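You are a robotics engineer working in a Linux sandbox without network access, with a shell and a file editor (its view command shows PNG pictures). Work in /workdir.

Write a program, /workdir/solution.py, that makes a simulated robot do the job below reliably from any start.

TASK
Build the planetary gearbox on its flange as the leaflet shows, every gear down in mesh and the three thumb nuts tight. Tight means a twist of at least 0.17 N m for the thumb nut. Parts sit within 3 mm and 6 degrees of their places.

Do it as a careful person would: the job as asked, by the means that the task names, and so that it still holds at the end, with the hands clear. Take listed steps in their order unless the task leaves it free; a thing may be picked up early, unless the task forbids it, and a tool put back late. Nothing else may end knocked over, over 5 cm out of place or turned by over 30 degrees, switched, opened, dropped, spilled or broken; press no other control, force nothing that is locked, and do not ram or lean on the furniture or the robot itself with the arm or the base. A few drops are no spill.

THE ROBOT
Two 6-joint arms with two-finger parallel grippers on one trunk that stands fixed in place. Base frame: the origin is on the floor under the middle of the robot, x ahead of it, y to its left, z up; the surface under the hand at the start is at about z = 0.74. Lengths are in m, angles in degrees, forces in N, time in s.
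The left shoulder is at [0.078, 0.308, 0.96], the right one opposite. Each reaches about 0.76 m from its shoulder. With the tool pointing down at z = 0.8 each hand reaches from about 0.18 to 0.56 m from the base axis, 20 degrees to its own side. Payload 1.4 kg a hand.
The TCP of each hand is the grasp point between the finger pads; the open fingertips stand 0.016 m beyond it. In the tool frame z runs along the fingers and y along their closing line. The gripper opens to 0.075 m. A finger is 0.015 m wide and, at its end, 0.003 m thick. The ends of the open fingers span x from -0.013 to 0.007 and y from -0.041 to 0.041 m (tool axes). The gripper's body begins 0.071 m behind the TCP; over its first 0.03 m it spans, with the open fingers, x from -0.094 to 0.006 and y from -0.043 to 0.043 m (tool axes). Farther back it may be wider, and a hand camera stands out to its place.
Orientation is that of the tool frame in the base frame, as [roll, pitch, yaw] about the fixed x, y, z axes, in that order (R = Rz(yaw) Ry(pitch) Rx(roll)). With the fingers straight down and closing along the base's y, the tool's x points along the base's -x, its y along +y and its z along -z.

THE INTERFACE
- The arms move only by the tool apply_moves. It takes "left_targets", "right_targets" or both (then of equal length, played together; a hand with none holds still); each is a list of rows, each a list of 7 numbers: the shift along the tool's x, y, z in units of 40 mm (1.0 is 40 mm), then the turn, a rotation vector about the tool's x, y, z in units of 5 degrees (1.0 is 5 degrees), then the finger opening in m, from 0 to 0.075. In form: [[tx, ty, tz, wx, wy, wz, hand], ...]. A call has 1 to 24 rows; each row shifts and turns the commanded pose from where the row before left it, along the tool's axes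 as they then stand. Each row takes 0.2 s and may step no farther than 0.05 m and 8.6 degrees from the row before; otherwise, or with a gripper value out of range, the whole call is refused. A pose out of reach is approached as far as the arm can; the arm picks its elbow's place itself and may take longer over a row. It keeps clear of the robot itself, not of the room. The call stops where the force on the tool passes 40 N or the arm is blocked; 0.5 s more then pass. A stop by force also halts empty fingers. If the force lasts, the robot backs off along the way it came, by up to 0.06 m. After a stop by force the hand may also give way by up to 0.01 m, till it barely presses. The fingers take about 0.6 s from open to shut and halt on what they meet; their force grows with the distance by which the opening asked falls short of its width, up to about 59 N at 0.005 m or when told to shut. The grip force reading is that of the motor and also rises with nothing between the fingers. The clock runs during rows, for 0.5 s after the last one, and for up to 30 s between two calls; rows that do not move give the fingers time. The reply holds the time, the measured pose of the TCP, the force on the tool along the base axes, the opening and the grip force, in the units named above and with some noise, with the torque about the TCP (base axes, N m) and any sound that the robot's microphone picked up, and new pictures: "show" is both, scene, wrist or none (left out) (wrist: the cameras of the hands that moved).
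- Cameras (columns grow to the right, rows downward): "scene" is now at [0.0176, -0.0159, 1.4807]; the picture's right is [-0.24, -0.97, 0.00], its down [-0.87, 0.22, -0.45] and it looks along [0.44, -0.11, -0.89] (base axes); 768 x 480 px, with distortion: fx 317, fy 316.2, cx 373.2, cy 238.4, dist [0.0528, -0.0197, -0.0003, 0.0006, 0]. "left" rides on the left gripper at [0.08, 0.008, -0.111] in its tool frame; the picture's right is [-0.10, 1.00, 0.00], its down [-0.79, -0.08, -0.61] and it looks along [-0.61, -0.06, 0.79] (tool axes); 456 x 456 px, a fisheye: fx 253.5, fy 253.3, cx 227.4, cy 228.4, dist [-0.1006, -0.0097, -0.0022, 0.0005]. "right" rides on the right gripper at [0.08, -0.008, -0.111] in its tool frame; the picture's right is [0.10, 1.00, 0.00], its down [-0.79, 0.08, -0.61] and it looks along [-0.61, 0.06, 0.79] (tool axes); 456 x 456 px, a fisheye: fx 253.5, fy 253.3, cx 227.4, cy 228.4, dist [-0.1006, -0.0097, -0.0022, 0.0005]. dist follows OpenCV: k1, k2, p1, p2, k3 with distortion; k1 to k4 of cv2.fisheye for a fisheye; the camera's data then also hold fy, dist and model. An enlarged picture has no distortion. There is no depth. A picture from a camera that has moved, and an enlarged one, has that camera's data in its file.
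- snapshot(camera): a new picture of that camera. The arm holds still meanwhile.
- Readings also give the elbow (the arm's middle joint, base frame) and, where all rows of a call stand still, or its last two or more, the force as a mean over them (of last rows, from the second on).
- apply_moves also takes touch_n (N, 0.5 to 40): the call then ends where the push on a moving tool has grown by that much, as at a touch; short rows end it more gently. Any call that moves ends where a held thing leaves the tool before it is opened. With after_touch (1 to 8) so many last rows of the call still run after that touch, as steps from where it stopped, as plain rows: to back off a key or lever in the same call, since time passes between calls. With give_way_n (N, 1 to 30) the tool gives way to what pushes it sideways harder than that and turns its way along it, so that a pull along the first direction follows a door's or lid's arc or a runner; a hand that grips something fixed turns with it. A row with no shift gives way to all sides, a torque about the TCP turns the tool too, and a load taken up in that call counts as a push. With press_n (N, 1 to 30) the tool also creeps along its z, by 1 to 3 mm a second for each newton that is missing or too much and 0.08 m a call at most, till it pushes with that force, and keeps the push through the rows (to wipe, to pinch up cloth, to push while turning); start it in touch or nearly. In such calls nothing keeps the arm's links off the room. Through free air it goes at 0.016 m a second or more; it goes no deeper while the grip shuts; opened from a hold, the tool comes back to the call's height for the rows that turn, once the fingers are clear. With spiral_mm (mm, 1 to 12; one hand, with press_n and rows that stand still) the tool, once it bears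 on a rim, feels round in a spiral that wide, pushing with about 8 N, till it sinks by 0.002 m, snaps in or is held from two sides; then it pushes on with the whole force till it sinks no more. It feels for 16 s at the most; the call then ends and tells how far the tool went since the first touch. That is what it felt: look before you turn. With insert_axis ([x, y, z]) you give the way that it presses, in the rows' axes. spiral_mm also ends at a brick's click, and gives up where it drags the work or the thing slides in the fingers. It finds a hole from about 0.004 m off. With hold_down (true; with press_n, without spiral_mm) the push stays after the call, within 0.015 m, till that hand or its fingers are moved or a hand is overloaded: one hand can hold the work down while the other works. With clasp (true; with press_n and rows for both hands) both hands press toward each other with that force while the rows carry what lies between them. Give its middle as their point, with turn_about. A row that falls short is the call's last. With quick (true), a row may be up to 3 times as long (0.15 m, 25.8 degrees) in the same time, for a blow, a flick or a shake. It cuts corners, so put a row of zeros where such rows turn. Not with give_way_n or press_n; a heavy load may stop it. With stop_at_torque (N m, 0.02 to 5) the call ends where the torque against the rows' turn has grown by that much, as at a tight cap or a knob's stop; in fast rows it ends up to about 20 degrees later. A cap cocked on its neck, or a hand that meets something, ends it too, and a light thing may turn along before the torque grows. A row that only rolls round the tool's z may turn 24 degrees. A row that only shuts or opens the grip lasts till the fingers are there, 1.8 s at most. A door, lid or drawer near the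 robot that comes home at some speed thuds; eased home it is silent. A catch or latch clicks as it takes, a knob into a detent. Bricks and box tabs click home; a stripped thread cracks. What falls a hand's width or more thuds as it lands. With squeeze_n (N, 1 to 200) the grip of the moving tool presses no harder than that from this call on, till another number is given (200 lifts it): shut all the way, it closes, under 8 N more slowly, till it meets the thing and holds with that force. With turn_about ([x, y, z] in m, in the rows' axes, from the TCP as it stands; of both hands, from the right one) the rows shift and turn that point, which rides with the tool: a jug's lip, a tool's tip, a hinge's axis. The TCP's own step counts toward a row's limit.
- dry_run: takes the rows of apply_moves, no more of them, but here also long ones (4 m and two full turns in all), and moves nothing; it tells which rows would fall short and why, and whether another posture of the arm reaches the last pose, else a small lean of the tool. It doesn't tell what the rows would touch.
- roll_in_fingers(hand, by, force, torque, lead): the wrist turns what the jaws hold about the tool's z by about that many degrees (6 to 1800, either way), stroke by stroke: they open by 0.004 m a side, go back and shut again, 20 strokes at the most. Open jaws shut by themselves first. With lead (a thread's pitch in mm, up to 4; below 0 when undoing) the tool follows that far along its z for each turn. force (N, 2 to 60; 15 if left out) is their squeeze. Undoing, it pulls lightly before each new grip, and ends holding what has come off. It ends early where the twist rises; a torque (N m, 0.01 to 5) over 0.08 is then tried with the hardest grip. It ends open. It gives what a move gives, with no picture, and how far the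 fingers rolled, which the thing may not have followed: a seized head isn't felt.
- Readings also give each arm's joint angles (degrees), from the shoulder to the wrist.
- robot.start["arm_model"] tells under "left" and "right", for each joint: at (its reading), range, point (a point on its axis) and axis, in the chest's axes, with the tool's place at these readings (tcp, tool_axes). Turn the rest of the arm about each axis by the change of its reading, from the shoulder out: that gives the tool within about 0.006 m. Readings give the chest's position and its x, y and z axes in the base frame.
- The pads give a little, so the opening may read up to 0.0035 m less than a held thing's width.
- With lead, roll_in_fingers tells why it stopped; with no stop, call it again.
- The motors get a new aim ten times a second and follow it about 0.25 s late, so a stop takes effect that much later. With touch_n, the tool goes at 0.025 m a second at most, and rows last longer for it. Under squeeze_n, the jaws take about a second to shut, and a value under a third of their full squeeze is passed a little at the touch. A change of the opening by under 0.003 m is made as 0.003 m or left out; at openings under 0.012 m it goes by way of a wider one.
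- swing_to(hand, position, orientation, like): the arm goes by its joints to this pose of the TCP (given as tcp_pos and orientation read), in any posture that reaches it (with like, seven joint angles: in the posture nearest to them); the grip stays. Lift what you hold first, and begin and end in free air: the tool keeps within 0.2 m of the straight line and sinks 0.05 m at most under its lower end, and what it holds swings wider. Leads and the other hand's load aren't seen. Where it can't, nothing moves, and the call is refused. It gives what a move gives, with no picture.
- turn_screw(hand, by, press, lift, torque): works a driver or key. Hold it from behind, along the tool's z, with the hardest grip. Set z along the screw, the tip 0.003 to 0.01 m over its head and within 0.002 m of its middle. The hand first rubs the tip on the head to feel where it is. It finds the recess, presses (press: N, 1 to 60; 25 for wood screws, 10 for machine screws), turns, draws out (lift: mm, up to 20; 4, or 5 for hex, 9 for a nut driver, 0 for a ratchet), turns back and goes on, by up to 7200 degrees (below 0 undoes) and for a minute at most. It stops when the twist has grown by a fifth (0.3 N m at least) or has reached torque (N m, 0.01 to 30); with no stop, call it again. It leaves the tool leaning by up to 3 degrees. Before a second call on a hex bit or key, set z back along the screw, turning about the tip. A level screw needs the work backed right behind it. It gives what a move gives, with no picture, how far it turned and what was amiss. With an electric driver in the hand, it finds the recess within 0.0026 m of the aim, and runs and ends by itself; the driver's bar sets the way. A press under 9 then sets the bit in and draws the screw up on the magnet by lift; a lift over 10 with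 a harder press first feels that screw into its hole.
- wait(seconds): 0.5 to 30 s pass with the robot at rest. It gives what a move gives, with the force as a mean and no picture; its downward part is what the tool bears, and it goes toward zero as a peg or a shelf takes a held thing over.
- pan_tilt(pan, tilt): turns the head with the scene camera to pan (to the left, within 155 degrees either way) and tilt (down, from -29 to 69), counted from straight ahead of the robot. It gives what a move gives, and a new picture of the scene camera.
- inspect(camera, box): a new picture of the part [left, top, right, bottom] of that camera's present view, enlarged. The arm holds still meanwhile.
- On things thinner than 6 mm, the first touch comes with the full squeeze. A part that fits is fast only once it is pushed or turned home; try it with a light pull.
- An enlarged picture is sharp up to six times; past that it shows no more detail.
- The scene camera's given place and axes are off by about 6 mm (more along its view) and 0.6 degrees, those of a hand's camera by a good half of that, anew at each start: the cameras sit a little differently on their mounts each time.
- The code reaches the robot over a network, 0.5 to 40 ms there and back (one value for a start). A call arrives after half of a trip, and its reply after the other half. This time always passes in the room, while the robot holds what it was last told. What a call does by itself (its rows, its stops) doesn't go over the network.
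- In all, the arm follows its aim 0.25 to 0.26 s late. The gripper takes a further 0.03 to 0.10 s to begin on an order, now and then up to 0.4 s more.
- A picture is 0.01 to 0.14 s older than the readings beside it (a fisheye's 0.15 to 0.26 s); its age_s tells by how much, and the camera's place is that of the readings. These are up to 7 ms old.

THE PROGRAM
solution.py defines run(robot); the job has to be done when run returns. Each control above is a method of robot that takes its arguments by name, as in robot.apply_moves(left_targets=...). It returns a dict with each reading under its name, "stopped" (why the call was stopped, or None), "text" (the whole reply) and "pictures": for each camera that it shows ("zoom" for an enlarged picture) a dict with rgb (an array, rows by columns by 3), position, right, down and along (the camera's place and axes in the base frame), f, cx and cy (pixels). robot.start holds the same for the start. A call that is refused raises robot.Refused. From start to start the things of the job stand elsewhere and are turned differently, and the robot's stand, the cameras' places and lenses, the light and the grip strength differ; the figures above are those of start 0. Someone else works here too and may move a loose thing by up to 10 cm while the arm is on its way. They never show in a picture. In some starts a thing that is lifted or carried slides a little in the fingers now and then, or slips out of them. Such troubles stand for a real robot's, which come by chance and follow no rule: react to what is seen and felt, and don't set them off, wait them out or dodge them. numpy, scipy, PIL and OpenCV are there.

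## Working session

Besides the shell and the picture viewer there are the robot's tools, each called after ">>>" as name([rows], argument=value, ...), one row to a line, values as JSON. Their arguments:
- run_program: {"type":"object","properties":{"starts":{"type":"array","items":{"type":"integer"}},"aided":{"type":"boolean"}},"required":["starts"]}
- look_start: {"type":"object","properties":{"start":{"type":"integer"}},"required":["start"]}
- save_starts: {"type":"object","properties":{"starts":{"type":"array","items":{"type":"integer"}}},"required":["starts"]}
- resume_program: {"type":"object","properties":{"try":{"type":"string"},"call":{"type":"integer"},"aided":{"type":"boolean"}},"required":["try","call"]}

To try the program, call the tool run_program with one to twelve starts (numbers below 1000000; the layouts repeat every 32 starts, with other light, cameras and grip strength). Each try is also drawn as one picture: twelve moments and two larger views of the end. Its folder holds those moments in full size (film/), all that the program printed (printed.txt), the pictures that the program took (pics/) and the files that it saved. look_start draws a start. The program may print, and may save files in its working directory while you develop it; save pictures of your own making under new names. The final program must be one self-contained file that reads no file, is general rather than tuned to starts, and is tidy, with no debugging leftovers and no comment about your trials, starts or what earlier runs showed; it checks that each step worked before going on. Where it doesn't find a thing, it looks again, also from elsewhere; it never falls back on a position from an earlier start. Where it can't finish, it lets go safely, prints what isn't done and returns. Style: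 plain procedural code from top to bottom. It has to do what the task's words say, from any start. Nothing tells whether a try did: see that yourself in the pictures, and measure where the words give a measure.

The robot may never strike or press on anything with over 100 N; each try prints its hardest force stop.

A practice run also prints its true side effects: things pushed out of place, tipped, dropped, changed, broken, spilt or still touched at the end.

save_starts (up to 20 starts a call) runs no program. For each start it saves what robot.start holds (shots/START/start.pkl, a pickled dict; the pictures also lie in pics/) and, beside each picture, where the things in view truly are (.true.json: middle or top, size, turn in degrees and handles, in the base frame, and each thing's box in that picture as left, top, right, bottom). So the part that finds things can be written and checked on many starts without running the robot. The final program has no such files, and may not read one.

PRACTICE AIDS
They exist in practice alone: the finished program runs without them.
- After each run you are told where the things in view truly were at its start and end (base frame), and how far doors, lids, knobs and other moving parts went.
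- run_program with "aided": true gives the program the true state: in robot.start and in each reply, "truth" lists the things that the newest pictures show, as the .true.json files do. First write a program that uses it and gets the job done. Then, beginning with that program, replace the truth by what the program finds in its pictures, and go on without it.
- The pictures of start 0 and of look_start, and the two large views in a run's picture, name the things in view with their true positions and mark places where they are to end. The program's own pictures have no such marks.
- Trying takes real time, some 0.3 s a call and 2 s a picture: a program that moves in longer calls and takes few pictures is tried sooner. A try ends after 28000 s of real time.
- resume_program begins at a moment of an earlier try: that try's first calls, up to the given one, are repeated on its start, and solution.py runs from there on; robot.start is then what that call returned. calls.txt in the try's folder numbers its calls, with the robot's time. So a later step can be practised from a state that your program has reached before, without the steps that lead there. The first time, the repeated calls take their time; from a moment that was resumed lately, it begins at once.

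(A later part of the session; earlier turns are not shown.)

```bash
    """Does one piece of the next step: builds its part in, or else moves it to where that can be done."""
    kind = STEPS[len(stack())]
    candidates = sorted(the(kind, "table"), key=lambda thing: min(distance_from(arm, thing["T"][:3, 3]) for arm in builders({"kind": kind})))
    if not candidates:
        raise RuntimeError(f"no {kind} was found")
    plan = plan_building(kind, candidates)
    if plan:
        thing, arm, G, _ = plan
        look_first(arm, thing, G)
        plan = plan_building(kind, [thing], [arm["hand"]])
        candidates = [thing]
    if not plan:
        return shift_thing(candidates[0])
    thing, arm, G, S = plan
    trace("BUILD", len(stack()), kind, arm["hand"], thing["T"][:2, 3], "lean", tilt_of(G @ frame(R=POINTING_DOWN)) / DEG, "twist", wrap(heading_of(S @ G) - bearing(arm, S[:3, 3])) / DEG)  #DBG
    take(arm, thing, G)
    if kind == "nut":
        return screw_on(arm, S)
    check_seated(arm, fit_in(arm, S))
E
cat > src/90_run.py <<'E'


# ---------------------------------------------------------------- the job

def survey(robot):
    for arm in arms.values():
        park(arm)
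    for pan, tilt in ((0, 58), (12, 52), (-12, 64)):
        if read_survey(survey_views(robot, pan, tilt)) and not any(missing(kind) for kind in GRIP):
            break
    trace("SURVEY missing", {kind: missing(kind) for kind in COUNT if missing(kind)})  #DBG


def calibrate(arm):
    """Learns how the camera sits on the hand, then the arm's errors from looking at the flange from several sides."""
    flange = the("flange")[0]
    middle = middle_of(flange)
    way = bearing(arm, middle)
    for aside in (0, 20, -20):
        travel(arm, tool_pose(out_from(arm, 330, arm["side"] * aside * DEG, 930), 0))
        if calibrate_mount(arm):
            break
    for heading, lean, height, back in ((0, 10, 905, 60), (0, 38, 900, 60), (65, 0, 890, 70), (0, 0, 890, 80), (-65, 0, 890, 70), (-20, 22, 920, 90)):
        for inward in range(0, 300, 20):
            p = middle - polar(back, way + heading * DEG) - polar(inward, way)
            T = tool_pose((p[0], p[1], height), way + heading * DEG, lean * DEG)
            if reachable(arm, T) is not None and clearance(T, OPEN, obstacles()) > 30:
                travel(arm, T, OPEN)
                locate(arm, flange)
                break


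def prepare_work_spot():
    """Does one piece of bringing the flange to where it can be built on. Returns whether it is there."""
    flange = the("flange")[0]
    if work["spot"] is None:
        work["spot"] = choose_work_spot()
        trace("SPOT", work["spot"])  #DBG
    if norm(work["spot"] - flange["T"][:3, 3]) < 30:
        work["spot"] = flange["T"][:3, 3].copy()
        return True
    loose, hinders = in_the_way([work["spot"]])
    for thing, hinder in zip(loose, hinders[0]):
        if hinder:
            shift_thing(thing)
            return False
    draw_flange()
    return False


def do_job(robot):
    while len(stack()) < len(STEPS):
        checkpoint(robot)  #DBG
        if prepare_work_spot():
            build_next()


def begin(robot):
    for hand in HANDS:
        set_up_arm(robot, hand)
        regain_aim(arms[hand])
    survey(robot)
    for arm in arms.values():
        calibrate(arm)
E
sed -i 's/"held": None,$/"held": None, "parked": False,/; s/reply\[hand + "_finger_force"\]  #DBG/reply[hand + "_finger_force"]/' src/20_arm.py
cat >> src/05_dbg.py <<'E'


class Counting:
    def __init__(self, robot):
        self.robot, self.calls, self.start, self.Refused = robot, 0, robot.start, robot.Refused

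    def __getattr__(self, name):
        def call(**options):
            self.calls += 1
            return getattr(self.robot, name)(**options)
        return call


def checkpoint(robot):
    state = dict(arms={h: {k: v for k, v in a.items() if k != "robot"} for h, a in arms.items()}, things=things, scene=scene, work=work)
    for a in state["arms"].values():
        a["lens"] = dict(a["lens"], image=np.zeros((456, 456, 0)))
    pickle.dump(state, open("state_%04d.pkl" % robot.calls, "wb"))
    trace("CHECKPOINT", robot.calls, "built", len(stack()))
    trace_end(robot)


def restore(robot, blob):
    import base64, zlib
    state = pickle.loads(zlib.decompress(base64.b64decode(blob)))
    arms.update({h: dict(a, robot=robot) for h, a in state["arms"].items()})
    things[:] = state["things"]
    scene.update(state["scene"])
    work.update(state["work"])
E
cat > dev/main.py <<'E'
def run(robot):
    robot = Counting(robot)
    try:
        if "STATE" in globals():
            robot.calls = STATE_CALL
            restore(robot, STATE)
        else:
            begin(robot)
        globals().get("experiment", do_job)(robot)
    except Exception:
        trace(traceback.format_exc()); print(traceback.format_exc()[-700:])
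    finally:
        trace_end(robot)
E
cat > dev/mkstate.py <<'E'
import sys,glob,zlib,base64
f=glob.glob('/workdir/runs/%s*/state_%04d.pkl'%(sys.argv[1],int(sys.argv[2])))[0]
open('/tmp/state.py','w').write('STATE_CALL=%d\nSTATE="%s"\n'%(int(sys.argv[2]),base64.b64encode(zlib.compress(open(f,'rb').read())).decode())); print(f)
E
cat > dev/t_plan.py <<'E'
exec(open('/workdir/dev/lib.py').read())
import time
for R in sys.argv[1:]:
  for D in sorted(glob.glob('/workdir/runs/'+R+'*')):
    d=load_run(D); things.clear(); TXT.clear(); scene.update(lift=0.,edges=None); work['spot']=None
    for h in HANDS: set_up_arm(FakeRobot(d['start']),h)
    views=[make_view(load_pic(e['file'])) for e in d['pics'][:7]]
    find_table(views[0]); read_survey(views); TXT.clear(); out=[]
    def look_first(*a): pass
    def take(arm,thing,G): arm['held']=thing; thing['where']='hand'; out.append('%s%s%.0f'%(arm['hand'][0].upper(),thing['kind'],tilt_of(G@frame(R=POINTING_DOWN))/DEG))
    def put_down(arm,S): t=arm['held']; t.update(T=S,where='table'); arm['held']=None; out.append('->(%.0f,%.0f%s)'%(*S[:2,3],'t' if tilt_of(S)>.2 else ''))
    def fit_in(arm,S):
        t=arm['held']; arm['held']=None
        if t['kind']=='planet': t['carrier']=top_carrier(); t['third']=min(THIRDS,key=lambda third: norm((apply(top_carrier()["T"], polar(PIN_RADIUS, third)) - S[:3, 3])[:2]))
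        t.update(T=S,where='stack'); things[:]=[o for o in things if o is not t]+[t]; out.append('!')
    screw_on=fit_in
    def check_seated(*a): pass
    def draw_flange(): f=the('flange')[0]; out.append('DRAW %s->%s'%(f['T'][:2,3].round(),work['spot'][:2])); move_thing(f,frame(work['spot'],f['T'][:3,:3]))
    t0=time.time()
    try:
        while len(stack())<len(STEPS) and len(out)<110:
            if prepare_work_spot(): build_next()
    except RuntimeError as e: out.append('FAIL '+str(e))
    print(D[14:],'%.0fs'%(time.time()-t0),len(stack()),' '.join(out).replace(' !','!').replace(' ->','->'))
E
python3 dev/t_plan.py 009 011
```

```text
009_start0 7s 16 Rcover0->(428,-488) DRAW [568.   3.]->[370. -60.] Lbush0! Lblue0! Rring16! Rplanet8! Lplanet8! Rplanet16! Rorange8! Lring8! Lplanet16! Lplanet16! Lplanet36->(358,-194) Rplanet8! Rred8! Rcover0! Rnut0! Rnut0! Rnut0!
009_start2 9s 16 Lcover0->(330,478) DRAW [508.  31.]->[340.  70.] Lbush0! Lblue30->(358,338) Lblue0! Lring8! Rplanet16! Lplanet8! Lplanet0! Rorange8! Rring8! Lplanet8! Lplanet16! Rplanet36->(470,-208) Rplanet0! Rred8! Lcover0! Rnut0! Rnut0! Rnut0!
009_start33 15s 16 Lcover10->(414,590) DRAW [606.  56.]->[410. 110.] Lbush0! Lblue36->(386,338) Lblue0! Lring8! Lplanet8! Lplanet16! Rplanet16! Rorange10->(372,-12) Lorange0! Rring36->(512,2) Lring8! Rplanet16! Lplanet28->(470,338) Lplanet8! Rplanet36->(372,-12) Lplanet8! Rred10->(372,-12) Lred0! Lcover8! Rnut0! Rnut20->(372,-12) Lnut0! Rnut10->(372,-12) Lnut0!
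009_start37 9s 16 Lcover0->(442,478) DRAW [505.  97.]->[330.  50.] Lbush0! Lblue20->(330,422) Lblue0! Lring8! Lplanet8! Lplanet8! Rplanet8! Rorange8! Rring8! Rplanet8! Lplanet16! Rplanet28->(442,-124) Rplanet0! Rred8! Lcover0! Rnut0! Rnut0! Rnut28->(288,-68) Lnut0!
009_start41 20s 16 Lplanet0->(484,310) DRAW [617.   2.]->[430.  70.] Lbush0! Lblue30->(400,282) Lblue0! Lring36->(456,422) Lring8! Lplanet8! Lplanet16! Rplanet16! Rorange20->(498,-26) Lorange28->(470,240) Lorange8! Rring16! Rplanet16! Lplanet43->(470,366) Lplanet16! Rplanet43->(386,268) Lplanet0! Rred16! Lcover8! Rnut0! Rnut43->(386,254) Lnut0! Rnut43->(386,254) Lnut0!
009_start8 10s 16 Lcover0->(316,492) Lplanet0->(400,226) DRAW [529.  88.]->[330.  90.] Lbush0! Lblue0! Lring8! Lplanet0! Lplanet0! Rplanet8! Lorange8! Rring8! Lplanet8! Rplanet16! Lplanet28->(470,394) Lplanet8! Rred8! Lcover0! Rnut0! Rnut28->(302,-40) Lnut0! Rnut20->(302,-40) Lnut0!
011_start7 8s 16 Rcover0->(372,-530) DRAW [ 566. -133.]->[ 360. -100.] Lbush0! Lblue43->(470,-180) Rblue0! Rring8! Rplanet8! Rplanet8! Rplanet8! Rorange0! Lring16! Lplanet16! Lplanet8! Lplanet16! Rred16! Rcover0! Rnut0! Rnut0! Rnut28->(484,-306) Rnut0!
```

```bash
cd /workdir; ls; wc -l src/*.py; cat build.sh
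```

```text
__pycache__
build.sh
dev
pics
runs
shots
solution.py
src
start0
    7 src/00_head.py
   72 src/05_dbg.py
   70 src/10_geom.py
  274 src/20_arm.py
  115 src/30_shapes.py
  156 src/35_parts.py
  202 src/40_fit.py
  114 src/50_look.py
  204 src/55_survey.py
  214 src/60_plan.py
  248 src/70_handle.py
  205 src/80_build.py
   64 src/90_run.py
 1945 total
#!/bin/bash
# build.sh [extra files]  -> debug build;  build.sh final -> stripped build
cd /workdir
if [ "$1" = final ]; then cat $(grep -L '^#DBGFILE' src/*.py) | grep -v '#DBG' > solution.py
else cat src/*.py "$@" > solution.py; fi
python3 -m py_compile solution.py && wc -l solution.py; date
```

```bash
cd /workdir; cat src/00_head.py src/05_dbg.py src/10_geom.py src/20_arm.py
```

```text
"""Builds the planetary gearbox of the leaflet on its flange."""
import functools

import cv2
import numpy as np
from scipy.spatial import ConvexHull
from scipy.spatial.transform import Rotation
#DBGFILE
import pickle, time, traceback
LOG = []
TXT = []
CUR = {"tag": "", "pic": 0, "truth": None}


def trace(*a):
    t = max([x.get("t", 0) for x in arms.values()] + [0])
    TXT.append("%6.1f p%-3d " % (t, CUR["pic"]) + " ".join(
        np.array2string(x, precision=2, suppress_small=True, max_line_width=300) if isinstance(x, np.ndarray)
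        else "%.2f" % x if isinstance(x, float) else str(x) for x in a))


def trace_move(arm, piece, reply):
    LOG.append(dict(kind="move", tag=CUR["tag"], hand=arm["hand"], t=reply["t"], path=np.array(piece), q=arm["q"].copy(), width=arm["width"], grip=arm["grip"],
                    force=arm["force"], moment=arm["moment"], stopped=reply["stopped"]))
    extra = [k for k in reply if "sound" in k or "heard" in k]
    if reply["stopped"] or extra:
        trace("STOP/SOUND", arm["hand"], reply["stopped"], [(k, reply[k]) for k in extra])


def trace_picture(camera, reply, **more):
    CUR["pic"] += 1
    CUR["truth"] = reply.get("truth")
    LOG.append(dict(kind="pic", tag=CUR["tag"], camera=camera, n=CUR["pic"], truth=reply.get("truth"),
                    q={h: a["q"].copy() for h, a in arms.items()}, aim={h: a["aim"].copy() for h, a in arms.items()}, errors={h: a["errors"].copy() for h, a in arms.items()}, mount={h: a["mount"] for h, a in arms.items()}, tool={h: tool_now(a) for h, a in arms.items()}, width={h: a["width"] for h, a in arms.items()}, **more))


def trace_end(robot):
    pickle.dump(dict(log=LOG, start={k: v for k, v in robot.start.items()}), open("log.pkl", "wb"))
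    open("log.txt", "w").write("\n".join(TXT) + "\n")


SC = np.array([1, 1, 1, np.pi / 180, np.pi / 180, np.pi / 180])


def trace_fit(view, group, T, others, support, note=""):
    P, D = visible_edges(view, group, T, others)
    kinds = lambda items: [([k for k, v in SHAPES.items() if v is s] + [None])[0] for s, *_ in items]
    LOG.append(dict(kind="fit", tag=CUR["tag"], n=view.get("number"), pixels=project(view, apply(T, P)).astype(np.float32), support=support, note=note, T=T, pose=view["pose"],
                    group=list(zip(kinds(group), [p for _, p in group])), others=list(zip(kinds(others), [p for _, p in others])),
                    blockers=list(zip(kinds(view["blockers"]), [b[1] for b in view["blockers"]]))))


class Counting:
    def __init__(self, robot):
        self.robot, self.calls, self.start, self.Refused = robot, 0, robot.start, robot.Refused

    def __getattr__(self, name):
        def call(**options):
            self.calls += 1
            return getattr(self.robot, name)(**options)
        return call


def checkpoint(robot):
    state = dict(arms={h: {k: v for k, v in a.items() if k != "robot"} for h, a in arms.items()}, things=things, scene=scene, work=work)
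    for a in state["arms"].values():
        a["lens"] = dict(a["lens"], image=np.zeros((456, 456, 0)))
    pickle.dump(state, open("state_%04d.pkl" % robot.calls, "wb"))
    trace("CHECKPOINT", robot.calls, "built", len(stack()))
    trace_end(robot)


def restore(robot, blob):
    import base64, zlib
    state = pickle.loads(zlib.decompress(base64.b64decode(blob)))
    arms.update({h: dict(a, robot=robot) for h, a in state["arms"].items()})
    things[:] = state["things"]
    scene.update(state["scene"])
    work.update(state["work"])


# ---------------------------------------------------------------- geometry (mm and radians)

DEG = np.pi / 180
UP = np.array([0.0, 0.0, 1.0])


def turn(vector):
    return cv2.Rodrigues(np.asarray(vector, float))[0]


def turn_vector(R):
    return Rotation.from_matrix(R).as_rotvec()


def frame(p=(0, 0, 0), R=np.eye(3)):
    T = np.eye(4)
    T[:3, :3], T[:3, 3] = R, p
    return T


def upright(x=0.0, y=0.0, z=0.0, yaw=0.0):
    return frame((x, y, z), turn((0, 0, yaw)))


def inverse(T):
    return frame(-T[:3, :3].T @ T[:3, 3], T[:3, :3].T)


def apply(T, P):
    return np.asarray(P, float) @ T[:3, :3].T + T[:3, 3]


def shifted(T, d):
    return frame(T[:3, 3] + d, T[:3, :3])


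def nudged(T, d):
    """T shifted by d[:3] and turned about its own origin by d[3:], both in the outer frame's axes."""
    return frame(T[:3, 3] + d[:3], turn(d[3:]) @ T[:3, :3])


def difference(A, B):
    """The nudge that takes B to A."""
    return np.r_[A[:3, 3] - B[:3, 3], turn_vector(A[:3, :3] @ B[:3, :3].T)]


def yaw_of(T):
    return np.arctan2(T[1, 0] - T[0, 1], T[0, 0] + T[1, 1])


def tilt_of(T):
    return np.arccos(np.clip(T[2, 2], -1, 1))


def wrap(angle, period=2 * np.pi):
    return (angle + period / 2) % period - period / 2


def polar(radius, angle, z=0.0):
    return np.array([radius * np.cos(angle), radius * np.sin(angle), z])


def norm(v):
    return np.linalg.norm(v, axis=-1)


def unit(v):
    return v / np.maximum(norm(v), 1e-12)[..., None]


# ---------------------------------------------------------------- the arms: where they are

HANDS = ("left", "right")
JOINTS = [0, 1, 3, 4, 5, 6]
POINTING_DOWN = np.diag([-1.0, 1.0, -1.0])
OPEN = 75.0
TABLE = 740.0
# The share of a motor's lag behind its aim by which the link in turn lags behind the motor's reading.
GIVE = np.array([0.3, 0.05, 0.04, 0.09, 0.14, 0.12])
# How far an aim must lead each joint to overcome its friction, upward and downward.
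PLAY = np.array([[0.45, 1.2, 0.85, 0.85, 0.72, 0.8], [-0.45, -1.45, -1.2, -0.72, -0.72, -0.8]]) * DEG
# What each arm learns from its pictures: six joint offsets, five sags, a shift of its foot, and a landmark's x, y, yaw.
USUAL_ERRORS = np.r_[np.zeros(6), np.array([0.2, 0.9, 0.2, 1.4, 1.2]) * DEG, np.zeros(6)]
ERROR_SPREAD = np.r_[np.array([1.2, 1.5, 1.5, 2, 2, 2, 0.4, 0.5, 0.5, 0.7, 0.7]) * DEG, 8, 8, 1.5, 3, 3, 5 * DEG]
arms = {}


def set_up_arm(robot, hand):
    start = robot.start
    model = start["arm_model"][hand]
    chest = np.array(start["chest position"]) * 1000
    tool = frame(np.array(model["tcp"]) * 1000 + chest, Rotation.from_matrix(np.array(model["tool_axes"]).T).as_matrix())
    arm = {"hand": hand, "side": 1 if hand == "left" else -1, "robot": robot, "tool": tool, "sent": tool,
           "at": np.array(model["at"])[JOINTS] * DEG, "limits": np.array(model["range"])[JOINTS] * DEG,
           "points": np.array(model["point"])[JOINTS] * 1000 + chest, "axes": unit(np.array(model["axis"])[JOINTS]),
           "grip": OPEN, "lens": make_view(start["pictures"][hand]), "play": PLAY.copy(), "held": None, "parked": False,
           "errors": USUAL_ERRORS.copy(), "doubt": np.diag(ERROR_SPREAD ** 2), "landmark": None}
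    arm["aim"] = arm["at"].copy()
    arm["mount"] = arm["given mount"] = inverse(tool) @ arm["lens"]["given"]
    arms[hand] = arm
    take_readings(arm, start)


def chain(arm, q):
    """The tool's pose at the joint angles q, with each joint's point and axis."""
    R, p, points, axes = np.eye(3), np.zeros(3), [], []
    for point, axis, angle in zip(arm["points"], arm["axes"], q - arm["at"]):
        points.append(R @ point + p)
        axes.append(R @ axis)
        R = R @ turn(axis * angle)
        p = points[-1] - R @ point
    return frame(p, R) @ arm["tool"], np.array(points), np.array(axes)


def read_pose(arm, q):
    return chain(arm, q)[0]


def jacobian(arm, q, p=None):
    """How a frame at p (the TCP if left out) that rides with the tool moves with each joint."""
    T, points, axes = chain(arm, q)
    return np.vstack([np.cross(axes, (T[:3, 3] if p is None else p) - points).T, axes.T])


def error_terms(arm, q):
    """How each offset and each sag bends the joints at q."""
    T, points, axes = chain(arm, q)
    hand, loaded = apply(T, [-30, 0, -110]), [1, 1, 2, 3, 4]
    terms = np.eye(6, 11)
    terms[loaded, range(6, 11)] = np.cross(np.array([hand, points[2], hand, hand, hand]) - points[loaded], axes[loaded])[:, 2] / 300
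    return terms


def true_pose(arm, q):
    return shifted(read_pose(arm, q + error_terms(arm, q) @ arm["errors"][:11]), arm["errors"][11:14])


def tool_now(arm):
    return true_pose(arm, arm["now"])


def joints_for(arm, T, q):
    """Joint readings near q at which the tool truly is at T, or None where it can't get there with room to spare."""
    scale = np.array([1, 1, 1, 200, 200, 200.0])
    for _ in range(25):
        miss = difference(T, true_pose(arm, q)) * scale
        if norm(miss) < 0.03:
            return q if within_limits(arm, q) else None
        J = jacobian(arm, q) * scale[:, None]
        step = np.linalg.solve(J.T @ J + 20 * np.eye(6), J.T @ miss)
        q = q + step * min(1, 0.5 / np.abs(step).max())
    return None


def reachable(arm, T):
    """As joints_for, from the posture that the arm usually has there."""
    way = bearing(arm, T[:3, 3])
    return joints_for(arm, T, np.array([-way, 45 * DEG, 75 * DEG, 50 * DEG, 90 * DEG, wrap(heading_of(T) - way)]))


def within_limits(arm, q, spare=2.5 * DEG):
    return bool((q > arm["limits"][:, 0] + spare).all() and (q < arm["limits"][:, 1] - spare).all() and q[2] > 26 * DEG)


def sharpen_joints(arm, q, T, trust):
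    """The joint readings are rounded coarsely; a reading of the tool's pose T tells more."""
    weight = np.array([10, 10, 10, trust, trust, trust])
    J = np.vstack([jacobian(arm, q) * weight[:, None], 2000 * np.eye(6)])
    arm["q"] = q + np.linalg.lstsq(J, np.r_[difference(T, read_pose(arm, q)) * weight, np.zeros(6)], rcond=None)[0]
    arm["now"] = arm["q"] - GIVE * (arm["aim"] - arm["q"]).clip(-6 * DEG, 6 * DEG)


def take_readings(arm, reply):
    hand = arm["hand"]
    R = Rotation.from_euler("xyz", reply[hand + "_orientation"], degrees=True).as_matrix()
    sharpen_joints(arm, np.array(reply[hand + "_joint angles"])[JOINTS] * DEG, frame(np.array(reply[hand + "_tcp_pos"]) * 1000, R), 2000)
    arm["width"] = reply[hand + "_width"] * 1000
    arm["squeeze"] = reply[hand + "_finger_force"]
    arm["force"] = np.array(reply.get(hand + "_mean force", reply[hand + "_wrist_force"]))  #DBG
    arm["moment"] = np.array(reply[hand + "_moment"])  #DBG
    arm["t"] = reply["t"]  #DBG


def tool_pose(p, yaw, lean=0.0):
    """The tool pointing down at p, its camera looking toward yaw, its tips swung forward by lean."""
    return frame(p, turn((0, 0, yaw)) @ turn((0, -lean, 0)) @ POINTING_DOWN)


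def heading_of(T):
    return np.arctan2(-T[0, 1], T[1, 1])


def bearing(arm, p):
    return np.arctan2(p[1] - arm["points"][0][1], p[0] - arm["points"][0][0])


def distance_from(arm, p):
    return norm(p[..., :2] - arm["points"][0][:2])


def out_from(arm, radius, angle, z):
    return arm["points"][0] * [1, 1, 0] + polar(radius, angle, z)


# ---------------------------------------------------------------- the arms: moving them against their friction

def send(arm, aims, grip=None, **options):
    """Plays joint aims as rows. Returns why the robot stopped, or None."""
    arm["grip"] = arm["grip"] if grip is None else float(np.clip(grip, 0, OPEN))
    path = [arm["aim"]]
    for q in aims:
        d, last = difference(read_pose(arm, q), read_pose(arm, path[-1])), path[-1]
        count = int(max(norm(d[:3]) / 45, norm(d[3:]) / (8 * DEG))) + 1
        path += [last + (q - last) * k / count for k in range(1, count + 1)]
    for first in range(1, len(path), 24):
        rows, piece = [], path[first:first + 24]
        for q in piece:
            T = read_pose(arm, q)
            step = inverse(arm["sent"]) @ T
            rows.append([*map(float, step[:3, 3] / 40), *map(float, turn_vector(step[:3, :3]) / (5 * DEG)), arm["grip"] / 1000])
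            arm["sent"] = T
        reply = arm["robot"].apply_moves(**{arm["hand"] + "_targets": rows}, **options)
        arm["aim"] = piece[-1].copy()
        take_readings(arm, reply)
        trace_move(arm, piece, reply)  #DBG
        if reply["stopped"]:
            regain_aim(arm)
            return reply["stopped"]
    return None


def regain_aim(arm):
    """After a call that moved the aim by itself, sets it to where the arm stands."""
    arm["aim"] = arm["q"].copy()
    arm["sent"] = read_pose(arm, arm["aim"])
    angles = Rotation.from_matrix(arm["sent"][:3, :3]).as_euler("xyz", degrees=True)
    reply = arm["robot"].swing_to(hand=arm["hand"], position=(arm["sent"][:3, 3] / 1000).tolist(), orientation=angles.tolist(),
                                  like=np.insert(arm["aim"] / DEG, 2, 0).tolist())
    take_readings(arm, reply)


def resting_aim(arm, q):
    return q + arm["play"].mean(0)


def leading_aim(arm, q, way):
    return q + np.where(way > 0, arm["play"][0], np.where(way < 0, arm["play"][1], arm["play"].mean(0)))


def relax(arm, rows=2, grip=None):
    """Sets the aim to the middle of each joint's play, where the joints neither creep nor push."""
    return send(arm, [resting_aim(arm, arm["now"])] * rows, grip)


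def drive(arm, path, grip=None, hold=2, free=True):
    """Follows a path of joint angles, with the aim leading each joint by its play. In free air it learns that play."""
    marks, way, ways = arm["now"].copy(), np.zeros(6), []
    for q in path:
        moved = np.where(way * (q - marks) > 0, way, np.sign(q - marks) * (np.abs(q - marks) > 0.15 * DEG))
        marks, way = np.where(moved != 0, q, marks), np.where(moved != 0, moved, way)
        ways.append(way)
    begin = arm["now"]
    aims = [leading_aim(arm, q, w) for q, w in zip(path, ways[1:] + ways[-1:])]
    stopped = send(arm, [leading_aim(arm, begin, 0.0 * way) / 2 + leading_aim(arm, begin, ways[0]) / 2] + aims + aims[-1:] * hold, grip)
    if free and hold and not stopped:
        recent = (path[-1] - ([begin] + path)[-min(4, len(path) + 1)]) * way > 0.5 * DEG
        for joint in np.flatnonzero(recent):
            side = int(way[joint] < 0)
            lag = np.clip(arm["aim"][joint] - arm["now"][joint], *np.sort(PLAY[side, joint] * np.array([0.3, 2.0])))
            arm["play"][side, joint] += 0.3 * (lag - arm["play"][side, joint])
    return stopped


def eased(count):
    """Shares of a way that begins and ends gently, for about so many full steps."""
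    speeds = np.minimum(np.minimum(np.arange(1, count + 3), np.arange(count + 2, 0, -1)), 3.0)
    return np.cumsum(speeds) / speeds.sum()


def straight_path(arm, A, B, q, step=12.0):
    """Joint angles that take the tool straight from A to B, or None."""
    d, path = difference(B, A), []
    for share in eased(int(max(norm(d[:3]) / step, norm(d[3:]) / (5 * DEG)))):
        q = joints_for(arm, nudged(A, d * share), q)
        if q is None:
            return None
        path.append(q)
    return path


def joint_path(arm, a, b):
    d = difference(read_pose(arm, b), read_pose(arm, a))
    count = max(norm(d[:3]) / 35, norm(d[3:]) / (6.5 * DEG), np.abs(b - a).max() / (8 * DEG))
    return [a + (b - a) * share for share in eased(int(count))]


def go_straight(arm, T, step=12.0, grip=None, hold=2, free=True):
    """Returns whether the tool could go the whole way."""
    path = straight_path(arm, tool_now(arm), T, arm["now"], step)
    return path is not None and not drive(arm, path, grip, hold, free)


SMALL_STEP_NOISE = np.array([0.1, 0.28, 0.28, 0.1, 0.06, 0.06]) * DEG
CHOICES = [np.array([k >> j & 1 for j in range(6)], bool) for k in range(64)]


def trim_joints(arm, change):
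    """Small changes are made by a short kick of the aim, larger ones by a step."""
    kick = (np.abs(change) < 0.45 * DEG) & (SMALL_STEP_NOISE < 0.2 * DEG)
    rest = resting_aim(arm, arm["now"] + change)
    step = leading_aim(arm, arm["now"] + change, change)
    kicked = rest + np.sign(change) * np.array([0.8, 0, 0, 1.1, 0.95, 1.05]) * DEG + change * [1.1, 0, 0, 1.6, 1.8, 1.7]
    steps = [np.where(kick, rest, step)] * (0 if (kick | (change == 0)).all() else 3)
    send(arm, steps + [np.where(kick, kicked, step), rest, rest])


def settle(arm, T, point, allowed, last_joint=None):
    """Trims the joints till a point of the tool is where T puts it, within the allowed shifts and turns.

    What last_joint would have to do for that is left for later. Returns how many trims it took."""
    for trims in range(8):
        here, there = tool_now(arm) @ frame(point), T @ frame(point)
        miss = difference(there, here) / allowed
        J = jacobian(arm, arm["now"], here[:3, 3]) / allowed[:, None]
        if last_joint is not None:
            across = np.eye(6) - np.outer(unit(J[:, last_joint]), unit(J[:, last_joint]))
            miss, J = across @ miss, across @ J
        options = []
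        for chosen in CHOICES:
            if last_joint is None or not chosen[last_joint]:
                change = np.zeros(6)
                change[chosen] = np.linalg.lstsq(J[:, chosen], miss, rcond=None)[0]
                noise = (SMALL_STEP_NOISE + 0.12 * np.abs(change).clip(0, DEG)) * chosen * norm(J.T)
                options.append((norm(miss - J @ change) ** 2 + 0.7 * norm(noise) ** 2, change))
        change = min(options, key=lambda option: option[0])[1]
        if norm(miss) < 1 or not change.any():
            break
        before = arm["now"]  #DBG
        trim_joints(arm, change)
        LOG.append(dict(kind="trim", want=change, got=arm["now"] - before, hand=arm["hand"], tag=CUR["tag"]))  #DBG
    trace("   settled", trims, miss * allowed / SC)  #DBG
    return trims
```

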